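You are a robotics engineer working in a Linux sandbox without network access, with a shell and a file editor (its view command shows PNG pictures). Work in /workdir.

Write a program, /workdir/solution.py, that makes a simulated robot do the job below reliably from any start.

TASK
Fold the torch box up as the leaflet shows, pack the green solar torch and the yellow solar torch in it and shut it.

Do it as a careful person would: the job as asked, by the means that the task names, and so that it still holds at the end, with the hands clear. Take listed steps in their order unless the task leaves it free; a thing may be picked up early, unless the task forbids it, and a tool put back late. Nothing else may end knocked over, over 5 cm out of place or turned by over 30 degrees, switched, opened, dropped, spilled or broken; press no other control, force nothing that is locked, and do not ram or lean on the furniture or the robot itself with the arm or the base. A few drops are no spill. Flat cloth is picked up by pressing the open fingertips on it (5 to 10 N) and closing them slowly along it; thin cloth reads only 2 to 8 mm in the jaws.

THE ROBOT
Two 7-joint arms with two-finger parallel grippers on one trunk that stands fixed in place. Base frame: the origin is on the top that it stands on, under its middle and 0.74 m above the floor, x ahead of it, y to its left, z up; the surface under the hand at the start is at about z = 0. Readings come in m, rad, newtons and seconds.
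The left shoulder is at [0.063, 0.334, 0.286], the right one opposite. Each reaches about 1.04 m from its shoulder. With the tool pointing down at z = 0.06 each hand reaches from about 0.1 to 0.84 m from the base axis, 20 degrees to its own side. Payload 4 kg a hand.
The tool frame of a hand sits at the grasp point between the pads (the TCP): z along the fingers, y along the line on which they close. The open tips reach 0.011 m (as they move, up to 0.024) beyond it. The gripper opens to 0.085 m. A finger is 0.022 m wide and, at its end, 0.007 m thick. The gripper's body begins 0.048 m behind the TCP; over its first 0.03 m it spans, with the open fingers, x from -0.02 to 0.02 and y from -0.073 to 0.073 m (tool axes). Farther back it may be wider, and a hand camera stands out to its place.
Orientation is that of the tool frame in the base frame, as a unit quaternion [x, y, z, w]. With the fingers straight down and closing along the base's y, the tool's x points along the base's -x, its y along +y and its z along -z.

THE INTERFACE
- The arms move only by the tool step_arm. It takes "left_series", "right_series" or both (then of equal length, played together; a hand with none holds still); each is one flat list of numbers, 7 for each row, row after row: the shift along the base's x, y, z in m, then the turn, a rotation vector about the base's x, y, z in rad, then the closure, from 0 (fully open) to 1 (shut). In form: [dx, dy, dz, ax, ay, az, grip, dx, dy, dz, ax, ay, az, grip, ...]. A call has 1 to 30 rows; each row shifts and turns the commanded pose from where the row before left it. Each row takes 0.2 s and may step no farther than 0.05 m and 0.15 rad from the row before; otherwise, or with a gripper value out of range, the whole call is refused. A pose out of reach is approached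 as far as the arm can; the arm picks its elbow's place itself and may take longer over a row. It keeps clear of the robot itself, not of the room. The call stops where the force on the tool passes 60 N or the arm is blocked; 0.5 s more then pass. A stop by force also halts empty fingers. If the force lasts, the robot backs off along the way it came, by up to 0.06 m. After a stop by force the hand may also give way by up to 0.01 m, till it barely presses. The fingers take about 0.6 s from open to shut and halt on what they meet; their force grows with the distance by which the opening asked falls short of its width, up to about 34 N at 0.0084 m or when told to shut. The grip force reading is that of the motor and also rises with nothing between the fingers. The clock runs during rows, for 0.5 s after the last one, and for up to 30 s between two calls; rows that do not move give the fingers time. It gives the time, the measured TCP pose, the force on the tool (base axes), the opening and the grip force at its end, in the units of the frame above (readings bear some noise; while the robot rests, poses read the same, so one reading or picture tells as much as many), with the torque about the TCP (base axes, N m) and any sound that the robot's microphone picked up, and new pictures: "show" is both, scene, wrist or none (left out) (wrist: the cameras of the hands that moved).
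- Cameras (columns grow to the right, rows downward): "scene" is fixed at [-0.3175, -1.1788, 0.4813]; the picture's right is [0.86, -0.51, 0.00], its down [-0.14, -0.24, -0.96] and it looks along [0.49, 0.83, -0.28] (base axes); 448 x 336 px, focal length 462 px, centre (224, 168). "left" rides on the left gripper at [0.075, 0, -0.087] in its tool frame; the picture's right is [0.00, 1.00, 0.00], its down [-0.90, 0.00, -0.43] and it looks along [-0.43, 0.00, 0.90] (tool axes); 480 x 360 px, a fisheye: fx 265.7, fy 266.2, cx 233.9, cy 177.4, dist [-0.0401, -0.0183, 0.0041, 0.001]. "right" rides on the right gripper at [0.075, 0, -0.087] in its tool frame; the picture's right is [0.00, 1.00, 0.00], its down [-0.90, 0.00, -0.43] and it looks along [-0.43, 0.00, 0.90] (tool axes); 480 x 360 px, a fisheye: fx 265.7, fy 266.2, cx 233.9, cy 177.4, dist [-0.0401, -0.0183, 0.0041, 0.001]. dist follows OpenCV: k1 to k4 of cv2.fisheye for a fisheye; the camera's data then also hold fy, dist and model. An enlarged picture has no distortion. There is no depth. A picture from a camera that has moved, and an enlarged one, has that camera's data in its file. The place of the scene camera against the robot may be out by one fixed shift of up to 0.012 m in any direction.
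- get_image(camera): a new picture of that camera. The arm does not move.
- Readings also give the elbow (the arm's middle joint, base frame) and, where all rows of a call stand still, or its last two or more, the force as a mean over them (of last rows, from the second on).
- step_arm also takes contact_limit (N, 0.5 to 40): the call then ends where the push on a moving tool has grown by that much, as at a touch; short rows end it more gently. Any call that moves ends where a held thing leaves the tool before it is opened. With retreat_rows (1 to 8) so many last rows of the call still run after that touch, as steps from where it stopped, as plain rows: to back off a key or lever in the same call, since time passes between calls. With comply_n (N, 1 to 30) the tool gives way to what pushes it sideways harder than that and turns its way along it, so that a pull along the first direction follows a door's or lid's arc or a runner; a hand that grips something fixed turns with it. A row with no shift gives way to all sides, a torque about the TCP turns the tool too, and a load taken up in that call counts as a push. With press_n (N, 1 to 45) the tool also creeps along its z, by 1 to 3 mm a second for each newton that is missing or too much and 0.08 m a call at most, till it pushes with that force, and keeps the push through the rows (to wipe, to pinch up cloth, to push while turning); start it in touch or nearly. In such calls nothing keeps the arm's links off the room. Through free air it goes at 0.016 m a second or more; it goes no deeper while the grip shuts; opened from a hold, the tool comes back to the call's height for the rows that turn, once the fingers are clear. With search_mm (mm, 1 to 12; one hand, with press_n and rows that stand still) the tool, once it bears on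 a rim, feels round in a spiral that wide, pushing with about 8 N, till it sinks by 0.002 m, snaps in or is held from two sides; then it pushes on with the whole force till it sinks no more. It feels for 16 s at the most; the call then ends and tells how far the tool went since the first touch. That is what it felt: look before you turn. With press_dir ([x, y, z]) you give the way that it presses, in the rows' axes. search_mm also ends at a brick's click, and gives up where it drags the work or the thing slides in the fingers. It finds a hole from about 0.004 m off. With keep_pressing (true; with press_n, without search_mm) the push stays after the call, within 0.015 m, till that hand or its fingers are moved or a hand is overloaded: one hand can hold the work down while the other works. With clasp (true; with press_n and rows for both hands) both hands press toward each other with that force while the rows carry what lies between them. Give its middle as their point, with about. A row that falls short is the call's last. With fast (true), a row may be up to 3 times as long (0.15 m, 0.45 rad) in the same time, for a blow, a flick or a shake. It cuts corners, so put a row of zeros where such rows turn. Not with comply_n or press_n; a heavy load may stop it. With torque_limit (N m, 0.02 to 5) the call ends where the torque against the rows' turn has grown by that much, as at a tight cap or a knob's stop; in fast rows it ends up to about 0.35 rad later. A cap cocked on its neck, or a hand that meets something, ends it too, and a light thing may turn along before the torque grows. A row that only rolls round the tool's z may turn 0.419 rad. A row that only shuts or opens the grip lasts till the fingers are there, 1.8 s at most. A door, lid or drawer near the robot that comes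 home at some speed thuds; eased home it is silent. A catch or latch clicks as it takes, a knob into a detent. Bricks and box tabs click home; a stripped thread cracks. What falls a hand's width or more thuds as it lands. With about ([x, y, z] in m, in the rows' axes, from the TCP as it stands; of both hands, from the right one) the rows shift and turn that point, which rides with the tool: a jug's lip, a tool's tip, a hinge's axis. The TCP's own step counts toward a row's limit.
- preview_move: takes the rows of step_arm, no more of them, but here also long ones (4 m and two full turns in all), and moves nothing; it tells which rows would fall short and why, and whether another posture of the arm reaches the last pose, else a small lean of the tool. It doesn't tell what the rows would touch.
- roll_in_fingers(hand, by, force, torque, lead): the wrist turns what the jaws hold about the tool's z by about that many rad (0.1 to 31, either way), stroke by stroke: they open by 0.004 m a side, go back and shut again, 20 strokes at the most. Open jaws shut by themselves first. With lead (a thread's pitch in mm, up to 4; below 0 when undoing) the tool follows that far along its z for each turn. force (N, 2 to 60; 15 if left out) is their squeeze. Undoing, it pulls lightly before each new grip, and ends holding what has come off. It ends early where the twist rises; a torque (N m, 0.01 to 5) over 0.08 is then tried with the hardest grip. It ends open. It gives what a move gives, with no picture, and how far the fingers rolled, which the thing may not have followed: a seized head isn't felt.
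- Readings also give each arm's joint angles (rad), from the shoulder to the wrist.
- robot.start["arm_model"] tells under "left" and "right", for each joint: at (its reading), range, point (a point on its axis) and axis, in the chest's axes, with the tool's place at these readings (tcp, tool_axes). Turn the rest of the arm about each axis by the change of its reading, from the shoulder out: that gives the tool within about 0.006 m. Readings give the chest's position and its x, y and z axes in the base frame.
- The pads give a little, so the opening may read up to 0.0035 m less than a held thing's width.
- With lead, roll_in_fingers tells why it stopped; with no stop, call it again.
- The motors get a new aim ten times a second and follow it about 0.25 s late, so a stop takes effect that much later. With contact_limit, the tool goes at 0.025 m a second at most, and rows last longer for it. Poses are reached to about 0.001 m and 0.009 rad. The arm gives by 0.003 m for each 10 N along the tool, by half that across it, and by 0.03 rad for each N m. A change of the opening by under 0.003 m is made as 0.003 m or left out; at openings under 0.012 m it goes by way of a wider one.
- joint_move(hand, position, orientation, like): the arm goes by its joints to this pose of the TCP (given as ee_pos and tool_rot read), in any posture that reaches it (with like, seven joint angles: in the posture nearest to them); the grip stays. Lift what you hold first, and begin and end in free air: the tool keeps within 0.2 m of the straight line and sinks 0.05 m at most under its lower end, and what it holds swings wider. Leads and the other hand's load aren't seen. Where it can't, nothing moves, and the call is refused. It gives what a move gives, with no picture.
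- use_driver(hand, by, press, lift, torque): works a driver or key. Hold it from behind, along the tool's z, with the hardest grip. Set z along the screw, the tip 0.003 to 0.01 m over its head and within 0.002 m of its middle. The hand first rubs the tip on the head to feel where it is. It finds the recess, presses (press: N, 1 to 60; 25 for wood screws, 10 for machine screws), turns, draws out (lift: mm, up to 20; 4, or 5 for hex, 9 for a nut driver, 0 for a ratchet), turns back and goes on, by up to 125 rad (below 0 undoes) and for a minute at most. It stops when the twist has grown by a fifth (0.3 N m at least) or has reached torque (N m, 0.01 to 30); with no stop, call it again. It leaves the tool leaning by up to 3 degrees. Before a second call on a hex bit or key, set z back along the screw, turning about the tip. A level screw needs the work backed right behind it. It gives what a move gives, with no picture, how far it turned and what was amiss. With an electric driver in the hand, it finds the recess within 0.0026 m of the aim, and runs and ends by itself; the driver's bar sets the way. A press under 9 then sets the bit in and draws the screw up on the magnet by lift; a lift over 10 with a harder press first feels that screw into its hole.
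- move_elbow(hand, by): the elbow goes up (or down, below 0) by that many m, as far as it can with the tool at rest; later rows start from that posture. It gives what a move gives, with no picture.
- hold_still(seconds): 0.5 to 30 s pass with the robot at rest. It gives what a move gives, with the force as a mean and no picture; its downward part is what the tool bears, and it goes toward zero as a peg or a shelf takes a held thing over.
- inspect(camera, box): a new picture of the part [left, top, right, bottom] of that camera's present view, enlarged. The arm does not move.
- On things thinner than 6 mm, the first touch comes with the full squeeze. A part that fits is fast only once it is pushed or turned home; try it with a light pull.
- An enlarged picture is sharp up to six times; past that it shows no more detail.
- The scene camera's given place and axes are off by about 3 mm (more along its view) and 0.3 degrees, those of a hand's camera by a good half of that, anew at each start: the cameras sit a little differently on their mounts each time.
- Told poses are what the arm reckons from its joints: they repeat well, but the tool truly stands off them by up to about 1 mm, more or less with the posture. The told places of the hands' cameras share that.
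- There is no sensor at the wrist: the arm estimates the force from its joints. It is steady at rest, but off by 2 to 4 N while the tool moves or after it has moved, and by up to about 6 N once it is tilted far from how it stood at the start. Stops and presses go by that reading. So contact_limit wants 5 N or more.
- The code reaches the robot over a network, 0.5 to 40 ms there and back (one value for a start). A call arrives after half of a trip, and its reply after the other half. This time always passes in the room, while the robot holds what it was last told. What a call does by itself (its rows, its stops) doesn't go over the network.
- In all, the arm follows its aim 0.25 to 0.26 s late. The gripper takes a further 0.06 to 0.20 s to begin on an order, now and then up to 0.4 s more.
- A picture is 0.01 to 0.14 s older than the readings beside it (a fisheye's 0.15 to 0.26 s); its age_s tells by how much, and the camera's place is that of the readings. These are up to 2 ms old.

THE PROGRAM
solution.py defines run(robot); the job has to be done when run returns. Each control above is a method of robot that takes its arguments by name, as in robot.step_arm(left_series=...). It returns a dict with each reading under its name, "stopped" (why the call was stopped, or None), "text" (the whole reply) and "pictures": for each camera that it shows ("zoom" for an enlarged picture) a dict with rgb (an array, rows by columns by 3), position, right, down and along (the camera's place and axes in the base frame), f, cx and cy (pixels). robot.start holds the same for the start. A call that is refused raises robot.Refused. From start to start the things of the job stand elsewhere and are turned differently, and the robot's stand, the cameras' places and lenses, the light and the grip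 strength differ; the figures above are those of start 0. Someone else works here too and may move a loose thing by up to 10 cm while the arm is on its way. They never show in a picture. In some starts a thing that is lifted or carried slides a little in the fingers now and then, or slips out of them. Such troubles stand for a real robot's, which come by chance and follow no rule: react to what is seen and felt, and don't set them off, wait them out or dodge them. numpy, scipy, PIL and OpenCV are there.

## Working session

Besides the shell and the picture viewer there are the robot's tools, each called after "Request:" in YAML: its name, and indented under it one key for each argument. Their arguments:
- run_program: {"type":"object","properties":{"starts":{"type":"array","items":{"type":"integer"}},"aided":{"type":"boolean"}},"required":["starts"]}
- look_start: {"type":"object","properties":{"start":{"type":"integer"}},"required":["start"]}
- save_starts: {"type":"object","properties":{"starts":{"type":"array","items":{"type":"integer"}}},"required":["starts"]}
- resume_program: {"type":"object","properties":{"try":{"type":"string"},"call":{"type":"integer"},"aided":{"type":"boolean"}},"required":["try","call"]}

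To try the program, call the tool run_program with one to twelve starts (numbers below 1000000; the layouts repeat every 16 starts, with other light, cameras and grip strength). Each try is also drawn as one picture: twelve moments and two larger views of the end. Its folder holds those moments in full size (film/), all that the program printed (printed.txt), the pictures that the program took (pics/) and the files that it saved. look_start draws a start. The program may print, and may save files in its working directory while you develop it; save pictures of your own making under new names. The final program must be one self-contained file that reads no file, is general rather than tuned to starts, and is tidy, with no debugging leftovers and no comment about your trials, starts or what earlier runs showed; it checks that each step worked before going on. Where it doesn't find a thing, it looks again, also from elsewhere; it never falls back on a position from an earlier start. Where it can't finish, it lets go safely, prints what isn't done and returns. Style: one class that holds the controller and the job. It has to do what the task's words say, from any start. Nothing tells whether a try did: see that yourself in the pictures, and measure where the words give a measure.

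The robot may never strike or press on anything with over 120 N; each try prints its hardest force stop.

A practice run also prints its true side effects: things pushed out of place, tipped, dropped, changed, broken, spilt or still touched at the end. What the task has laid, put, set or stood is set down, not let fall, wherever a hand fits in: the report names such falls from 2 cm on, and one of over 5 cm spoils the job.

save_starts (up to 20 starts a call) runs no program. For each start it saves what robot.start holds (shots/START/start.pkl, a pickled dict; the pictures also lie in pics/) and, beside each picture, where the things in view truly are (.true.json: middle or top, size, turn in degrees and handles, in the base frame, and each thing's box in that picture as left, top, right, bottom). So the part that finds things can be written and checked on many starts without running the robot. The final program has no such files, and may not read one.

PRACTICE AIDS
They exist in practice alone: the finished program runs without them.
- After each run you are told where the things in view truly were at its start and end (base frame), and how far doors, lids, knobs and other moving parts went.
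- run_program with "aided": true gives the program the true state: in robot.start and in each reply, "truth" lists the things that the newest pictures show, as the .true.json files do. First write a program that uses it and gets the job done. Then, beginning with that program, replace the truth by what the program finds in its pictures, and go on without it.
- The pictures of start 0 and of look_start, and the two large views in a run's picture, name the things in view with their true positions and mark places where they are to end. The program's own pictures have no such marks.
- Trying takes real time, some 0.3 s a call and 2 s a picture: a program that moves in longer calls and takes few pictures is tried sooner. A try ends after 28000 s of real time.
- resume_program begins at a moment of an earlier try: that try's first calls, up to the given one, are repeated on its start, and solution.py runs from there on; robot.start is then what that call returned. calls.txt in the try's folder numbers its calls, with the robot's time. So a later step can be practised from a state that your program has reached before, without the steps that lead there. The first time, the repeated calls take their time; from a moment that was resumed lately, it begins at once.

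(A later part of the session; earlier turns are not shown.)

```bash
cd /workdir; sed -n 258,335p src/e_steps.py; diff -u dev/src_v7/e_steps.py src/e_steps.py | head -230
```

```text
        axes = turn(np.cross(UP, self.far * self.across), sway * lean / 30) @ downward(facing * self.along, lean, self.along)
        return self.lid_point(u, angles, reach) - axes @ [-facing * PAD_HALF, 0, TIP - under], axes, 1.0

    def raise_back_wall(self):
        """Pry the flap up a little, come under it and stand the back wall up with it.

        The fingertip stays on the flap, since it would catch in the crease."""
        def strokes():
            found = []
            for u, facing, sway in itertools.product(self.far * np.array([0, 0.035, -0.035, 0.065]), (1, -1), (0, 15)):
                pry = [] if lifted else self.prying_stroke(self.at(u, FLAP_V), self.along, FLAP, facing * self.along)
                keys = [self.behind_lid(u, facing, sway, *stage) for stage in stages[3 * lifted:]]
                keys = shifted(keys[:1], (0.03 if lifted else 0.012) * self.along) + keys
                if pry is not None:
                    found.append((0.05 * abs(u) + 0.0003 * sway, sum(pry, []) + keys, (pry, keys)))
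            return found

        stages = [((0, 0, 18), FLAP, 0, 0.016), ((0, 0, 28), FLAP, 10, 0.018), ((1, 3, 30), FLAP, 22, 0.02)]
        stages += [((back, lid, 24), FLAP, 30, 0.023) for back, lid in ((2, 5), (4, 8), (9, 11), (15, 13), (22, 14))]
        stages += [((back, 13, 20), 0.034, 30) for back in range(32, 93, 10)]
        states = [{"back wall": a, "lid": 14, "flap": 20} for a in range(0, 91, 15)]
        spots = [(0.0, u, v) for u in (0, -0.04, 0.04) for v in (-0.005, -0.02, -0.035, -0.05)]
        lifted = self.slope() > 8
        plan = self.prepare(strokes, lambda: self.pins(spots), states, LID_STATION)
        self.pin(plan)
        self.outcomes = [{"back wall": back, "lid": lid, "flap": flap} for back, lid, flap in ((30, 4, 16), (0, 0, 1), (12, 2, 16))]
        keys = self.get_under(plan, *plan.stroke, lifted)
        self.move(plan.hand, keys, step=0.012, swing=0.1)
        self.wait(7)
        self.move(plan.hand, keys[:-10:-1], step=0.025)
        self.shift(plan.hand, 0.04 * self.along)
        self.unpin(plan)
        self.see_box(0.12)

    def rest_on(self, panel):
        """Rock the empty box about its back crease till the floor, or the back wall with the lid, lies on the table."""
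        def strokes():
            frames = [card_frames({**self.box, **state})[pressed] for state in states]
            options = [[(origin + axes @ [u, v, z] + TIP * UP, downward(heading(self.box["yaw"] + camera)), 1.0) for axes, origin in frames]
                       for u in (0, -0.04, 0.04) for camera in (0, 180, 270)]
            return [(0.0, keys, keys) for keys in options if self.support(keys[-1][0]) > 0.02]

        angle = self.angle(panel)
        if angle > 8:
            pressed, v, z = ("floor", 0.002 - END_V, WALL) if panel == "floor" else ("lid", 0.2, 0.0)
            states = [{panel: a, ROCKERS[panel]: max(angle - a, 0)} for a in np.linspace(angle + 8, 3, 7)]
            plan = self.prepare(strokes, None, states, LID_STATION)
            self.approach(plan.hand, plan.stroke[0], 1.0)
            self.outcomes = [{panel: 0, ROCKERS[panel]: angle + (4 if panel == "floor" else -4)}]
            self.lower(plan.hand, *plan.stroke)
            self.shift(plan.hand, HOVER * UP, step=0.02)
            self.see_box(0.1)
            if self.angle(panel) > 8:
                raise Trouble(f"the box does not rest on its {panel}")

    def fold_flap(self):
        self.rest_on("back wall")
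        hinges = [(0.02 * abs(u), u, FLAP_V) for u in (0, -0.035, 0.035, -0.07, 0.07)]
        spots = [(0.0, u, v) for u in (0, -0.04, 0.04, -0.08, 0.08) for v in (0.17, 0.19)]
        self.fold_over("flap", hinges, (0, 1), FLAP, spots, LID_STATION, 100, {"flap": 57})

    def fold_wing(self, side):
        self.rest_on("back wall")
        wing = f"{SIDES[side]} wing"
        hinges = [(0.0, side * WING_U, v) for v in (0.228, 0.245, 0.262)]
        spots = [(0.0, -side * u, v) for u in (0, 0.03, 0.06) for v in (0.17, 0.21, 0.25)]
        self.fold_over(wing, hinges, (side, 0), WING, spots, LID_STATION, 160 if self.angle(wing) > 70 else 157, {wing: 92})

    def lid_strokes(self, slopes):
        """The ways (cost, u, facing, keys) to come under the end of the lid and stand the back wall up with it.

        A lid that has been bent before is pushed at its crease instead, so that its wings still clear the ears."""
        def key(*stage):
            return self.behind_lid(u, facing, sway, *stage)

        low = [angles for angles in ((2, 9), (8, 12), (13, 14), (19, 14), (26, 14), (33, 14))
               if sum(angles) > self.slope() - 12 or angles[0] > 15]
        for u, facing, sway, slope in itertools.product(self.far * np.array([0, 0.04, -0.04, 0.07]), (1, -1), (0, 15), slopes):
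--- dev/src_v7/e_steps.py	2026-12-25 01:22:23.303873502 +0000
+++ src/e_steps.py	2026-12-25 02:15:34.223235922 +0000
@@ -119,7 +119,7 @@
         hand, (pry, fold, outward) = plan.hand, plan.stroke
         self.pin(plan)
         self.outcomes = [outcome] + [{panel: a} for a in (1, 20, 35, 50, 65, 78, 104)]
-        fold = self.get_under(plan, pry, fold, self.angle(panel) > 18)
+        fold = self.get_under(plan, pry, fold, self.angle(panel) > 11 + 4 * self.attempt)
         self.move(hand, fold, step=0.01)
         self.wait(7)
         back = fold[:-int(angle / 20) - 2:-1]
@@ -247,33 +247,91 @@
         self.unpin(plan)
         self.see_box()
 
+    def lid_point(self, u, angles, reach):
+        """A point on the outer face of the last panel, for angles of the back wall, the lid and the flap."""
+        lengths = (WALL, LID)[:len(angles) - 1] + (reach,)
+        return (self.at(u, END_V, CARD / 2) + CARD / 2 * raised(self.along, sum(angles) - 90)
+                + sum(length * raised(self.along, a) for length, a in zip(lengths, np.cumsum(angles))))
+
+    def behind_lid(self, u, facing, sway, angles, reach, lean, under=0.0):
+        """The key that puts the leaning finger to a point behind the lid, its tip so far under that point."""
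+        axes = turn(np.cross(UP, self.far * self.across), sway * lean / 30) @ downward(facing * self.along, lean, self.along)
+        return self.lid_point(u, angles, reach) - axes @ [-facing * PAD_HALF, 0, TIP - under], axes, 1.0
+
+    def raise_back_wall(self):
+        """Pry the flap up a little, come under it and stand the back wall up with it.
+
+        The fingertip stays on the flap, since it would catch in the crease."""
+        def strokes():
+            found = []
+            for u, facing, sway in itertools.product(self.far * np.array([0, 0.035, -0.035, 0.065]), (1, -1), (0, 15)):
+                pry = [] if lifted else self.prying_stroke(self.at(u, FLAP_V), self.along, FLAP, facing * self.along)
+                keys = [self.behind_lid(u, facing, sway, *stage) for stage in stages[3 * lifted:]]
+                keys = shifted(keys[:1], (0.03 if lifted else 0.012) * self.along) + keys
+                if pry is not None:
+                    found.append((0.05 * abs(u) + 0.0003 * sway, sum(pry, []) + keys, (pry, keys)))
+            return found
+
+        stages = [((0, 0, 18), FLAP, 0, 0.016), ((0, 0, 28), FLAP, 10, 0.018), ((1, 3, 30), FLAP, 22, 0.02)]
+        stages += [((back, lid, 24), FLAP, 30, 0.023) for back, lid in ((2, 5), (4, 8), (9, 11), (15, 13), (22, 14))]
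+        stages += [((back, 13, 20), 0.034, 30) for back in range(32, 93, 10)]
+        states = [{"back wall": a, "lid": 14, "flap": 20} for a in range(0, 91, 15)]
+        spots = [(0.0, u, v) for u in (0, -0.04, 0.04) for v in (-0.005, -0.02, -0.035, -0.05)]
+        lifted = self.slope() > 8
+        plan = self.prepare(strokes, lambda: self.pins(spots), states, LID_STATION)
+        self.pin(plan)
+        self.outcomes = [{"back wall": back, "lid": lid, "flap": flap} for back, lid, flap in ((30, 4, 16), (0, 0, 1), (12, 2, 16))]
+        keys = self.get_under(plan, *plan.stroke, lifted)
+        self.move(plan.hand, keys, step=0.012, swing=0.1)
+        self.wait(7)
+        self.move(plan.hand, keys[:-10:-1], step=0.025)
+        self.shift(plan.hand, 0.04 * self.along)
+        self.unpin(plan)
+        self.see_box(0.12)
+
+    def rest_on(self, panel):
+        """Rock the empty box about its back crease till the floor, or the back wall with the lid, lies on the table."""
+        def strokes():
+            frames = [card_frames({**self.box, **state})[pressed] for state in states]
+            options = [[(origin + axes @ [u, v, z] + TIP * UP, downward(heading(self.box["yaw"] + camera)), 1.0) for axes, origin in frames]
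+                       for u in (0, -0.04, 0.04) for camera in (0, 180, 270)]
+            return [(0.0, keys, keys) for keys in options if self.support(keys[-1][0]) > 0.02]
+
+        angle = self.angle(panel)
+        if angle > 8:
+            pressed, v, z = ("floor", 0.002 - END_V, WALL) if panel == "floor" else ("lid", 0.2, 0.0)
+            states = [{panel: a, ROCKERS[panel]: max(angle - a, 0)} for a in np.linspace(angle + 8, 3, 7)]
+            plan = self.prepare(strokes, None, states, LID_STATION)
+            self.approach(plan.hand, plan.stroke[0], 1.0)
+            self.outcomes = [{panel: 0, ROCKERS[panel]: angle + (4 if panel == "floor" else -4)}]
+            self.lower(plan.hand, *plan.stroke)
+            self.shift(plan.hand, HOVER * UP, step=0.02)
+            self.see_box(0.1)
+            if self.angle(panel) > 8:
+                raise Trouble(f"the box does not rest on its {panel}")
+
     def fold_flap(self):
+        self.rest_on("back wall")
         hinges = [(0.02 * abs(u), u, FLAP_V) for u in (0, -0.035, 0.035, -0.07, 0.07)]
         spots = [(0.0, u, v) for u in (0, -0.04, 0.04, -0.08, 0.08) for v in (0.17, 0.19)]
         self.fold_over("flap", hinges, (0, 1), FLAP, spots, LID_STATION, 100, {"flap": 57})
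 
     def fold_wing(self, side):
+        self.rest_on("back wall")
         wing = f"{SIDES[side]} wing"
         hinges = [(0.0, side * WING_U, v) for v in (0.228, 0.245, 0.262)]
         spots = [(0.0, -side * u, v) for u in (0, 0.03, 0.06) for v in (0.17, 0.21, 0.25)]
         self.fold_over(wing, hinges, (side, 0), WING, spots, LID_STATION, 160 if self.angle(wing) > 70 else 157, {wing: 92})
 
-    def lid_point(self, u, angles, reach):
-        """A point on the outer face of the last panel, for angles of the back wall, the lid and the flap."""
-        lengths = (WALL, LID)[:len(angles) - 1] + (reach,)
-        return (self.at(u, END_V, CARD / 2) + CARD / 2 * raised(self.along, sum(angles) - 90)
-                + sum(length * raised(self.along, a) for length, a in zip(lengths, np.cumsum(angles))))
-
     def lid_strokes(self, slopes):
         """The ways (cost, u, facing, keys) to come under the end of the lid and stand the back wall up with it.
 
         A lid that has been bent before is pushed at its crease instead, so that its wings still clear the ears."""
-        def key(angles, reach, lean, under=0.0):
-            axes = turn(np.cross(UP, self.far * self.across), sway * lean / 30) @ downward(facing * self.along, lean, self.along)
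-            return self.lid_point(u, angles, reach) - axes @ [-facing * PAD_HALF, 0, TIP - under], axes, 1.0
+        def key(*stage):
+            return self.behind_lid(u, facing, sway, *stage)
 
         low = [angles for angles in ((2, 9), (8, 12), (13, 14), (19, 14), (26, 14), (33, 14))
-               if sum(angles) > self.angle("back wall") + self.angle("lid") - 12 or angles[0] > 15]
+               if sum(angles) > self.slope() - 12 or angles[0] > 15]
         for u, facing, sway, slope in itertools.product(self.far * np.array([0, 0.04, -0.04, 0.07]), (1, -1), (0, 15), slopes):
             if self.angle("lid") > 20:
                 keys = [key((back, self.angle("lid")), 0.012, min(130 - 1.3 * back, 30))
@@ -301,45 +359,6 @@
                  ((87, 64, 86), 0.038), ((86, 66, 96), 0.036), ((84, 70, 107), 0.035), ((84, 76, 105), 0.028), ((85, 80, 97), 0.021))]
         return over, tuck + [fork((87, lid), reach, -0.04) for lid, reach in ((81, 0.09), (86, 0.115), (90, 0.139), (93.5, 0.139))]
 
-    def tilting_stroke(self, side, facing, lean):
-        """Take a standing wing between the fingers and tilt the lid up by it, about the crease of the back wall."""
-        tool = downward(np.array([0, facing, 0]), lean, np.array([0, 1, 0]))
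-        u = WING_U + 0.047 * np.cos(np.radians(self.angle(f"{SIDES[side]} wing")))
-        point = [side * u, 0.243, WING - 0.024] - TIP * tool[:, 2]
-        frames = [card_frames({**self.box, "back wall": a})["lid"] for a in np.linspace(self.angle("back wall"), 50, 9)]
-        return [(origin + axes @ point, axes @ tool, 1.0 if i else 0.55) for i, (axes, origin) in enumerate(frames)]
-
-    def raise_back_wall(self):
-        def strokes():
-            tilts = [(0.0002 * (lean - 25), facing, self.tilting_stroke(side, facing, lean) if flat else [])
-                     for side, facing, lean in itertools.product(SIDES, (1, -1), (25, 35))]
-            return [(cost + extra, tilt + upright[:-1], (tilt, upright[:-1]))
-                    for cost, _, facing, upright in self.lid_strokes([30]) for extra, alike, tilt in tilts if alike == facing]
-
-        flat = self.angle("back wall") + self.angle("lid") < 14
-        spots = [(0.0, u, v) for u in (0, -0.04, 0.04) for v in (-0.005, -0.02, -0.035, -0.05)]
-        states = [{"back wall": a, "lid": 14} for a in range(0, 91, 15)] + [{"back wall": 90, "lid": 22}]
-        plan = self.prepare(strokes, lambda: self.pins(spots), states, LID_STATION)
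-        hand, (tilt, upright) = plan.hand, plan.stroke
-        self.pin(plan, 0.005)
-        self.outcomes = [{"back wall": back, "lid": lid} for back, lid in ((35, 7), (0, 0), (18, 1), (50, 10))]
-        if tilt:
-            self.travel(hand, tilt[0][0] + HOVER * UP, *tilt[0][1:])
-            self.nip(hand, tilt[0])
-            self.move(hand, tilt[1:], step=0.015)
-            self.wait(5)
-            self.move(hand, tilt[:2:-1], step=0.015)
-            self.release(hand, 0.7)
-            self.shift(hand, 0.05 * UP, step=0.02)
-            self.box["back wall"] = 20
-        self.travel(hand, *upright[0])
-        self.move(hand, upright, step=0.015, swing=0.1)
-        self.wait(7)
-        self.move(hand, upright[:-12:-1], step=0.025)
-        self.shift(hand, 0.05 * self.along)
-        self.unpin(plan)
-        self.see_box()
-
     def prepare_shutting(self):
         def strokes():
             found = []
@@ -467,6 +486,7 @@
             return self.plan_carry(lying, places, (0, 15, -15))
 
         if not self.packed:
+            self.rest_on("floor")
             self.prepare_shutting()
         torch, v, turns = self.torches[0], -0.019, (0, 180)
         for first_v, first_turn in self.packed:
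@@ -543,13 +563,13 @@
             ear = f"{SIDES[side]} {ENDS[end]} ear"
             yield f"fold the {ear} in", stands(ear, 80), functools.partial(self.fold_ear, side, end)
         yield "roll the front wall into its slots", lambda: self.angle("inner wall") == 90 and self.clicks, self.roll_front_wall
+        yield "raise the back wall", lambda: self.slope() + self.angle("floor") > 24, self.raise_back_wall
         yield "crease the flap", stands("flap", 48), self.fold_flap
         for side in sides:
             yield f"crease the {SIDES[side]} wing", stands(f"{SIDES[side]} wing", 86), functools.partial(self.fold_wing, side)
-        yield "raise the back wall", lambda: self.angle("back wall") + self.angle("lid") > 30, self.raise_back_wall
         yield "pack the first torch", lambda: len(self.packed) > 0, self.pack
         yield "pack the second torch", lambda: len(self.packed) > 1, self.pack
-        yield "shut the lid", lambda: self.angle("back wall") + self.angle("lid") > 172, self.shut_lid
+        yield "shut the lid", lambda: self.slope() > 172, self.shut_lid
 
     def work(self):
         try:
```

```bash
cd /workdir; cat src/a_head.py
```

```text
"""Fold the torch box, pack the two solar torches in it and shut it."""
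import collections
import contextlib
import functools
import itertools
import re

import cv2
import numpy as np
from scipy.ndimage import minimum_filter
from scipy.spatial import cKDTree
from scipy.spatial.transform import Rotation

HANDS = ("left", "right")
UP = np.array([0.0, 0.0, 1.0])

# The blank, in m. u runs across it and v along it toward the lid, both from the middle of its floor.
CARD = 0.002
SIDE_U, WING_U, END_V, EAR_V, FLAP_V = 0.1037, 0.100, 0.082, 0.080, 0.305
WALL, FRONT, LID, FLAP, WING = 0.066, 0.135, 0.157, 0.058, 0.059
SIDES, ENDS = {1: "right", -1: "left"}, {-1: "front", 1: "back"}
ROCKERS = {"floor": "back wall", "back wall": "floor"}
# Where a finger can push the right half of the flat blank: u, v and the heading of the push.
RIM = ((0.1695, 0, 180), (0.1685, 0.1, 180), (0.1685, -0.1, 180), (0.159, 0.247, 180), (0.1, -0.185, 180),
       (0.09, 0.335, 180), (0.132, -0.1395, 90), (0.02, -0.217, 90), (0.07, 0.363, -90))

# The torch's cross sections, in m: place along it toward the head, half width, half height, height of the middle.
TORCH = ((-0.0855, 0.020, 0.014, 0.014), (0.036, 0.022, 0.017, 0.025),
         (0.066, 0.029, 0.029, 0.029), (0.0855, 0.030, 0.030, 0.030))
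SOLAR_CELL = ((-0.058, 0.012, 0.0355), (0.0275, 0.012, 0.042), (0.0275, -0.012, 0.042), (-0.058, -0.012, 0.0355))
TORCH_GRIP = np.array([-0.014, 0.0, 0.029])
TABLE_HALF = np.array([0.349, 0.599])

# The arm and the hand, in m.
UPPER_ARM, FOREARM, WRIST = 0.4208, 0.3143, 0.3095
TIP, PAD_HALF, PAD_THICK, OPENING = 0.0237, 0.011, 0.0075, 0.085
# The hand as balls: x, y, y for each m of opening, z, z for full closure, radius. The first three are its camera.
HAND = np.array([[0.08, 0, 0, -0.1, 0, 0.028], [0.055, 0.025, 0, -0.172, 0, 0.025], [0.055, -0.025, 0, -0.172, 0, 0.025],
                 [0, 0, 0, -0.055, 0, 0.022], [0, 0, 0, -0.09, 0, 0.04], [0, 0, 0, -0.125, 0, 0.041]]
                + [[0, side * y, side * spread, z, closing, radius] for side in (1, -1) for y, spread, z, closing, radius in
                   ((0.002, 0.5, 0.0, 0.012, 0.012), (0.003, 0.5, -0.017, 0.012, 0.013), (0.015, 0.5, -0.036, 0.01, 0.018),
                    (0.031, 0.3, -0.058, 0.014, 0.02), (0.046, 0.075, -0.08, 0.018, 0.02))])
ARM_BALLS = 20
# What the balls of upper arm and forearm grow by toward the other arm, since the elbow picks its own place.
BERTH = np.outer(np.interp(range(ARM_BALLS + len(HAND)), (0, 4, 9, 16), (0.005, 0.03, 0.03, 0)), [0, 0, 0, 1])

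# Where the left hand looks from (the right one from opposite): x, y and the heading of its camera.
NEAR_STATIONS = ((0.3, 0.55, 0), (0.28, 0.52, 90), (0.3, 0.13, 0), (0.26, 0.08, -90), (0.24, 0.1, 180))
FAR_STATIONS = ((0.45, 0.3, 0), (0.14, 0.62, 90), (-0.12, 0.58, 90), (-0.22, 0.42, 180))
# Where the box is best worked on: x, and how far from the robot's middle the way that its lid points.
TRAY_STATION, LID_STATION = (0.27, 0.06), (0.245, -0.145)
HOVER, LIFT, SCANT, AMPLE = 0.07, 0.09, 0.004, 0.03
POSE_SPREAD = {"x": 0.02, "y": 0.02, "yaw": 5.0}
# The grid on which drags round corners are sought, and how many of its steps a new grasp is worth.
GRID, REGRASP = np.array([0.02, 0.025, 12.0]), 12

Plan = collections.namedtuple("Plan", "room hand stroke pin filled")


class Trouble(Exception):
    """A step did not go as planned."""


# ---------------------------------------------------------------------- geometry

def unit(v):
    v = np.asarray(v, float)
    return v / (np.linalg.norm(v, axis=-1, keepdims=True) + 1e-12)


def turn(axis, degrees):
    return cv2.Rodrigues(unit(axis) * np.radians(degrees))[0]


def heading(degrees):
    return np.array([np.cos(np.radians(degrees)), np.sin(np.radians(degrees)), 0.0])


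def bearing(v):
    return np.degrees(np.arctan2(v[..., 1], v[..., 0]))


def wrap(degrees):
    return (degrees + 180.0) % 360.0 - 180.0


def raised(outward, degrees):
    """A level direction, tilted up."""
    return np.cos(np.radians(degrees)) * outward + np.sin(np.radians(degrees)) * UP


def downward(camera, lean=0.0, toward=None):
    """Tool axes with the fingers down and the camera on the given side, the wrist leaning over."""
    x, y = unit(camera[:2])
    axes = np.array([[x, y, 0.0], [y, -x, 0.0], [0.0, 0.0, -1.0]])
    return turn([-toward[1], toward[0], 0], lean) @ axes if lean else axes


def tip_reach(opening):
    """How far the fingertips stand out beyond the TCP."""
    return TIP + 0.93 * (np.sqrt(0.0568 ** 2 - (opening / 2 - 0.0052) ** 2) - 0.0566)


def shifted(keys, by):
    return [(position + by, axes, grip) for position, axes, grip in keys]


def other(hand):
    return HANDS[1 - HANDS.index(hand)]


def balls(start, end, radius, count):
    """A row of balls, each as x, y, z, radius. The ends may be stacks of points."""
    centres = np.linspace(start, end, count, axis=-2)
    return np.concatenate([centres, np.full(centres.shape[:-1] + (1,), radius)], axis=-1)


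def gap(a, b):
    """The least distance from each set of balls in a to the balls b."""
    square = (a[..., :3] ** 2).sum(-1)[..., None] + (b[:, :3] ** 2).sum(1) - 2 * a[..., :3] @ b[:, :3].T
    return (np.sqrt(np.maximum(square, 0)) - a[..., 3:] - b[:, 3]).min(axis=(-1, -2))


def clearance(a, cloud):
    """The least distance from each set of balls in a to a cloud of points, told up to 0.06 m at least."""
    return (np.minimum(cloud.query(a[..., :3], distance_upper_bound=0.12)[0], 0.12) - a[..., 3]).min(axis=-1, initial=0.12)


def specks(points):
    """Points as balls of no size."""
    return np.column_stack([points, np.zeros(len(points))])


# ---------------------------------------------------------------------- the things' shapes
# A thing is a dict: x, y and yaw, and for the box the angle of each crease that is bent.
# The angles of its floor and back wall are to the table: the empty box can rest on either.

def rim(corners):
    """Points about 0.01 m apart round a polygon."""
    corners = np.array(corners, float)
    return np.vstack([np.linspace(a, b, int(np.linalg.norm(b - a) / 0.01) + 1, endpoint=False)
                      for a, b in zip(corners, np.roll(corners, -1, axis=0))])


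@functools.cache
def panels():
    """For each panel of the blank: its parent, a point of their crease, the crease's axis and its rim."""
    def mirrored(*half):
        return [*half, *((-u, v) for u, v in reversed(half))]

    side = ((103.7, -80), (169.5, -80), (169.5, 80), (103.7, 80))
    ear = ((105, 80), (168.5, 80), (168.5, 120), (158.5, 139.5), (105, 139.5))
    wing = ((100, 153), (112, 155.5), (123, 163), (136, 178), (148, 196), (159, 217), (159, 277), (100, 300))
    table = {"floor": (None, (0, -1), mirrored((103.7, 82), (103.7, -82))),
             "front wall": ("floor", (0, -1), mirrored((103.5, -82), (103.5, -148))),
             "wall top": ("front wall", (0, -1), mirrored((102, -148), (102, -153))),
             "inner wall": ("wall top", (0, -1), mirrored((101, -153), (98, -217))),
             "back wall": (None, (0, 1), mirrored((103.5, 82), (103.5, 148))),
             "lid": ("back wall", (0, 1), mirrored((100, 148), (100, 305))),
             "flap": ("lid", (0, 1), mirrored((95.5, 305), (84, 363)))}
    for s, name in SIDES.items():
        table[f"{name} side"] = ("floor", (s, 0), [(s * u, v) for u, v in side])
        table[f"{name} wing"] = ("lid", (s, 0), [(s * u, v) for u, v in wing])
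        for e, end in ENDS.items():
            table[f"{name} {end} ear"] = (f"{name} side", (0, e), [(s * u, e * v) for u, v in ear])
    return {name: (parent, np.r_[outline[0], 0] / 1000, np.array([way[1], -way[0], 0.0]),
                   rim([(u / 1000, v / 1000, 0) for u, v in outline]))
            for name, (parent, way, outline) in table.items()}


def place(thing):
    return np.array([thing["x"], thing["y"], 0.0])


def pose_of(thing):
    return np.array([thing[key] for key in POSE_SPREAD])


def posed(pose):
    return {"x": pose[0], "y": pose[1], "yaw": wrap(pose[2])}


def spins(poses):
    return Rotation.from_euler("z", poses[:, 2:], degrees=True).as_matrix()


def carried(points, poses):
    """For each pose (x, y, yaw) of a thing, where the points lie that are given for it at the origin."""
    return points @ spins(poses).transpose(0, 2, 1) + poses[:, None] * [1, 1, 0]


def grid_steps(poses, pose):
    """By how many steps of the grid the poses differ from one pose, in x, y and yaw."""
    return abs(np.column_stack([poses[:, :2] - pose[:2], wrap(poses[:, 2] - pose[2])])) / GRID


def card_frames(box):
    """For each panel, the turn and shift that take it from the flat blank to where it is."""
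    frames = {None: (turn(UP, box["yaw"]), place(box) + CARD / 2 * UP)}
    for name, (parent, crease, axis, _) in panels().items():
        axes, origin = frames[parent]
        spin = turn(axis, box[name]) if box.get(name) else np.eye(3)
        frames[name] = axes @ spin, origin + axes @ (crease - spin @ crease)
    return frames


def card_faces(box):
    frames = card_frames(box)
    return [panel[3] @ frames[name][0].T + frames[name][1] for name, panel in panels().items()]


def torch_frame(torch):
    """The turn and shift that take a torch to where it lies; it has a tilt if one of its ends rests on something."""
    tilt = torch.get("tilt", 0.0)
    return turn(UP, torch["yaw"]) @ turn([0, -1, 0], tilt), place(torch) + TORCH[-1][0] * abs(np.sin(np.radians(tilt))) * UP


def torch_faces(torch):
    (axes, origin), around = torch_frame(torch), np.radians(np.arange(0, 360, 30))
    rings = np.array([np.column_stack([np.full(12, x), wide * np.cos(around), z + high * np.sin(around)])
                      for x, wide, high, z in TORCH]) @ axes.T + origin
    return [rings[0], rings[-1]] + [np.r_[rings[:, i - 1], rings[::-1, i]] for i in range(12)]


def cell_faces(torch):
    axes, origin = torch_frame(torch)
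    return [rim(SOLAR_CELL) @ axes.T + origin]


def leaflet_faces(leaflet):
    """A sheet that leans back from its lower edge."""
    corners = [(-0.21, 0, 0), (0.21, 0, 0), (0.21, 0.153, 0.265), (-0.21, 0.153, 0.265)]
    return [rim(corners) @ turn(UP, leaflet["yaw"]).T + place(leaflet)]


def table_faces(table):
    return [np.array([(1, 1, 0), (1, -1, 0), (-1, -1, 0), (-1, 1, 0)]) * [*TABLE_HALF, 0] @ turn(UP, table["yaw"]).T + place(table)]


def covering(faces, rounds=5):
    """Points all over the faces."""
    return np.vstack([face + (face.mean(0) - face) * i / rounds for face in faces for i in range(rounds)])


def torch_points(torch):
    return np.vstack([rim(face)[::2] for face in torch_faces(torch)[::2]])


# ---------------------------------------------------------------------- pictures
# A view is a dict: a fisheye's place, axes and lens, and for each kind of thing a map of the picture
# that holds 1 where it shows, -1 where it does not, and 0 where something may hide it.

def bend(view, angle):
    return angle * np.polyval([*view["dist"][::-1], 1.0], np.minimum(angle, 1.2) ** 2)


def project(view, points):
    local = (points - view["position"]) @ view["axes"]
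    angle = np.arctan2(np.hypot(local[..., 0], local[..., 1]), local[..., 2])
    return view["centre"] + view["focal"] * unit(local[..., :2]) * bend(view, angle)[..., None]


def rays(view, pixels):
    flat = (pixels - view["centre"]) / view["focal"]
    angles = np.linspace(0, 1.5, 150)
    angle = np.interp(np.linalg.norm(flat, axis=-1, keepdims=True), bend(view, angles), angles)
    return np.concatenate([unit(flat) * np.sin(angle), np.cos(angle)], axis=-1) @ view["axes"].T


def hidden(eye, directions, screen):
    """Which of the directions from the eye meet one of the balls."""
    offsets = screen[:, :3] - eye
    square = (offsets ** 2).sum(1) - screen[:, 3] ** 2
    return (directions @ offsets[square > 0].T > np.sqrt(square[square > 0])).any(axis=-1)


def sample(image, pixels):
    return cv2.remap(image.astype(np.float32), pixels.astype(np.float32), None, cv2.INTER_LINEAR)


def silhouette(view, faces):
    pixels = np.round(16 * project(view, np.vstack(faces))).astype(np.int32)
    mask, first = np.zeros(view["card"].shape, np.uint8), 0
    for face in faces:
        cv2.fillPoly(mask, [pixels[first:first + len(face)]], 1, shift=4)
        first += len(face)
    return mask


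def colour_maps(rgb, covered):
    hsv = cv2.cvtColor(cv2.GaussianBlur(rgb.astype(np.float32) / 255, (0, 0), 0.7), cv2.COLOR_RGB2HSV)
    hue, colour, light = hsv.transpose(2, 0, 1)
    dark = cv2.dilate((light < 0.17).astype(np.uint8), np.ones((3, 3))) > 0
    card = (hue > 15) & (hue < 50) & (colour > 0.2) & (colour < 0.62)
    table = (hue > 135) & (hue < 180) & (colour > 0.2) & (light > 0.24)
    yellow = (hue > 44) & (hue < 75) & (colour > np.where(hue > 53, 0.45, 0.62))
    green = (hue > 75) & (hue < 135) & (colour > 0.52)
    torch = (yellow | green) & ~dark
    near_torch = cv2.dilate(cv2.morphologyEx(torch.astype(np.uint8), cv2.MORPH_OPEN, np.ones((3, 3))), np.ones((9, 9))) > 0
    printed_card = cv2.morphologyEx(card.astype(np.uint8), cv2.MORPH_CLOSE, np.ones((7, 7))) > 0
    paper = (colour < 0.17) & (light > 0.72)
    kinds = {"card": (card & ~near_torch & ~dark, ~printed_card & ~near_torch & ~dark),
             "table": (table, ~table & ~card & ~near_torch & ~paper),
             "torch": (torch, card & (hue < 46) & (light > 0.3) & ~dark | table),
             "cell": ((light < 0.25) & ~torch, torch | table | card & ~dark),
             "green": (green & ~dark, yellow & ~dark), "paper": (paper, table)}
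    return {kind: (yes.astype(np.int8) - no) * ~covered for kind, (yes, no) in kinds.items()}


def charted(views):
    """What most of the views show at each point of the table's plane, as a view from far overhead."""
    cells = np.mgrid[-0.7:0.9:0.004, -1:1:0.004, 0:1][..., 0].transpose(1, 2, 0)
    pixels = [project(view, cells) for view in views]
    chart = {"cells": cells, "position": np.array([0, 0, 100.0]), "axes": np.array([[0, 1, 0], [1, 0, 0], [0, 0, -1.0]]),
             "centre": np.array([1, 0.7]) / 0.004, "focal": 100 / 0.004, "dist": []}
    for kind in ("card", "table", "torch", "paper"):
        chart[kind] = np.clip(sum(sample(view[kind], p) for view, p in zip(views, pixels)).round(), -1, 1).astype(np.int8)
    chart["table"][chart["table"] < 0] = -5
    return chart


def overlap(views, kind, faces):
    """By how many pixels those that bear the faces out outnumber those that speak against them."""
    return sum(int((silhouette(view, faces).view(np.int8) * view[kind]).sum(dtype=np.int32)) for view in views)


def agreement(views, kind, faces):
    """The share of the telling pixels that bear the faces out, and the number of those that do."""
    seen = np.concatenate([view[kind][silhouette(view, faces) > 0] for view in views])
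    return (seen > 0).sum() / max((seen != 0).sum(), 1), (seen > 0).sum()


def strays(views, faces):
    """The number of pixels of card that hang together with the faces but lie well outside them."""
    count = 0
    for view in views:
        model = silhouette(view, faces)
        labels = cv2.connectedComponents(cv2.morphologyEx((view["card"] > 0).astype(np.uint8), cv2.MORPH_OPEN, np.ones((5, 5))))[1]
        count += (np.isin(labels, labels[(model > 0) & (labels > 0)]) & (cv2.dilate(model, np.ones((9, 9))) == 0)).sum()
    return count


def settle(views, kind, shape, starts, step, finest, creases=()):
    """Shift, turn and bend a thing, from each of the starts, till it covers its colour best."""
    best = None
    for thing in starts:
        score, size = overlap(views, kind, shape(thing)), step
        while size >= finest:
            before = score
            for key, by in itertools.product((0, 90, "yaw", *creases), (size, -size)):
                trial = {**thing, **({key: thing[key] + 400 * by} if key in thing else
                                     posed(pose_of(thing) + by * heading(thing["yaw"] + key)))}
                trial_score = overlap(views, kind, shape(trial))
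                if trial_score > score + 60 * (key in creases):
                    thing, score = trial, trial_score
            size /= 1 if score > before else 2
        if best is None or score > best[0]:
            best = score, thing
    return {**best[1], "yaw": wrap(best[1]["yaw"])}


def fit_torch(views, torch):
    """Settle a torch by its colour and then, more finely, by its solar cell if that is in sight."""
    torch = settle(views, "torch", torch_faces, [torch], 0.008, 0.001)
    finer = settle(views, "cell", cell_faces, [torch], 0.008, 0.0005)
    share, pixels = agreement(views, "cell", cell_faces(finer))
    return finer if share > 0.85 and pixels > 400 and np.linalg.norm(place(finer) - place(torch)) < 0.016 else torch


def slide_in_fingers(view, goal):
    """By how much a torch that is held over its goal has slid along itself; nothing if its solar cell does not tell."""
    cell = cell_faces(goal)[0] + LIFT * UP
    slid = max(np.outer(np.arange(-0.04, 0.04, 0.001), heading(goal["yaw"])), key=lambda by: overlap([view], "cell", [cell + by]))
    share, pixels = agreement([view], "cell", [cell + slid])
    return slid * (share > 0.9 and pixels > 1500)


def has_moved(view, box):
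    """Whether a view shows the box clearly elsewhere."""
    seen = settle([view], "card", card_faces, [box], 0.032, 0.004)
    gain = overlap([view], "card", card_faces(seen)) - overlap([view], "card", card_faces(box))
    return gain > 3000 and grid_steps(pose_of(seen)[None], pose_of(box)).max() > 0.35


def remounted(view, change):
    """The view with its camera shifted and turned a little, in the camera's own axes."""
    return {**view, "position": view["position"] + view["axes"] @ change[:3],
            "axes": view["axes"] @ cv2.Rodrigues(np.array(change[3:], float))[0]}


def edge_offsets(view, faces, reach):
    """Along the model's outline: which rim points lie on it, its normals, and how far out the card's edge shows."""
    points = project(view, np.vstack(faces))
    ahead = project(view, np.vstack([np.roll(face, -1, axis=0) for face in faces]))
    index = np.tile(np.arange(len(points)), 2)
    normals = unit(np.r_[ahead - points, points - ahead])[:, ::-1] * [1, -1]
    steps = np.arange(-reach, reach + 1)
    lines = ((points + ahead) / 2)[index, None] + steps[:, None] * normals[:, None]
    model, seen = sample(silhouette(view, faces), lines), sample(view["card"], lines)
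    good = ((model[:, steps < -1] > 0.5).all(1) & (model[:, steps > 1] < 0.5).all(1)
            & (sample(view["card"] != 0, lines) > 0.9).all(1) & (seen[:, 0] > 0.9) & (seen[:, -1] < -0.9))
    return index[good], normals[good], seen[good].sum(1) / 2


def fit_card(views, box, spreads, mount_spread=1e-6):
    """Lay the model's outline on the card's edges. Returns the box and a correction for each hand's camera."""
    def middles(values):
        return np.vstack([(face + np.roll(face, -1, axis=0)) / 2 for face in card_faces(values)])

    def moved(change):
        return {**box, **{key: box[key] + change[i] for i, key in enumerate(spreads)}}

    mounts = {hand: slice(len(spreads) + 6 * i, len(spreads) + 6 * i + 6) for i, hand in enumerate(HANDS)}
    scale = np.r_[list(spreads.values()), np.tile(np.repeat([1.0, 1.7], 3), 2) * mount_spread, 0.5]
    change = np.zeros(len(scale))
    for reach in (12, 8, 5, 5):
        points = middles(moved(change))
        nudged = [middles(moved(change + nudge)) for nudge in 0.01 * np.diag(scale)[:len(spreads)]]
        rows, errors = [np.eye(len(scale))], [-change / scale]
        for told in views:
            mount = mounts[told["hand"]]
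            view = remounted(told, change[mount])
            index, normals, offsets = edge_offsets(view, card_faces(moved(change)), reach)
            pixels = project(view, points[index])
            slopes = np.zeros((len(scale), len(index), 2))
            slopes[:len(spreads)] = [project(view, p[index]) - pixels for p in nudged]
            slopes[mount] = [project(remounted(view, nudge), points[index]) - pixels for nudge in 0.01 * np.diag(scale[mount])]
            slopes[-1] = 0.01 * scale[-1] * normals
            offsets = offsets - change[-1]
            weights = 0.7 / np.sqrt(1 + (5 * offsets / reach) ** 2)
            rows.append(100 * (slopes * normals).sum(2).T * weights[:, None])
            errors.append(offsets * weights)
        change += scale * np.linalg.lstsq(np.vstack(rows), np.concatenate(errors), rcond=None)[0]
    return moved(change), {hand: change[mount] for hand, mount in mounts.items()}
```

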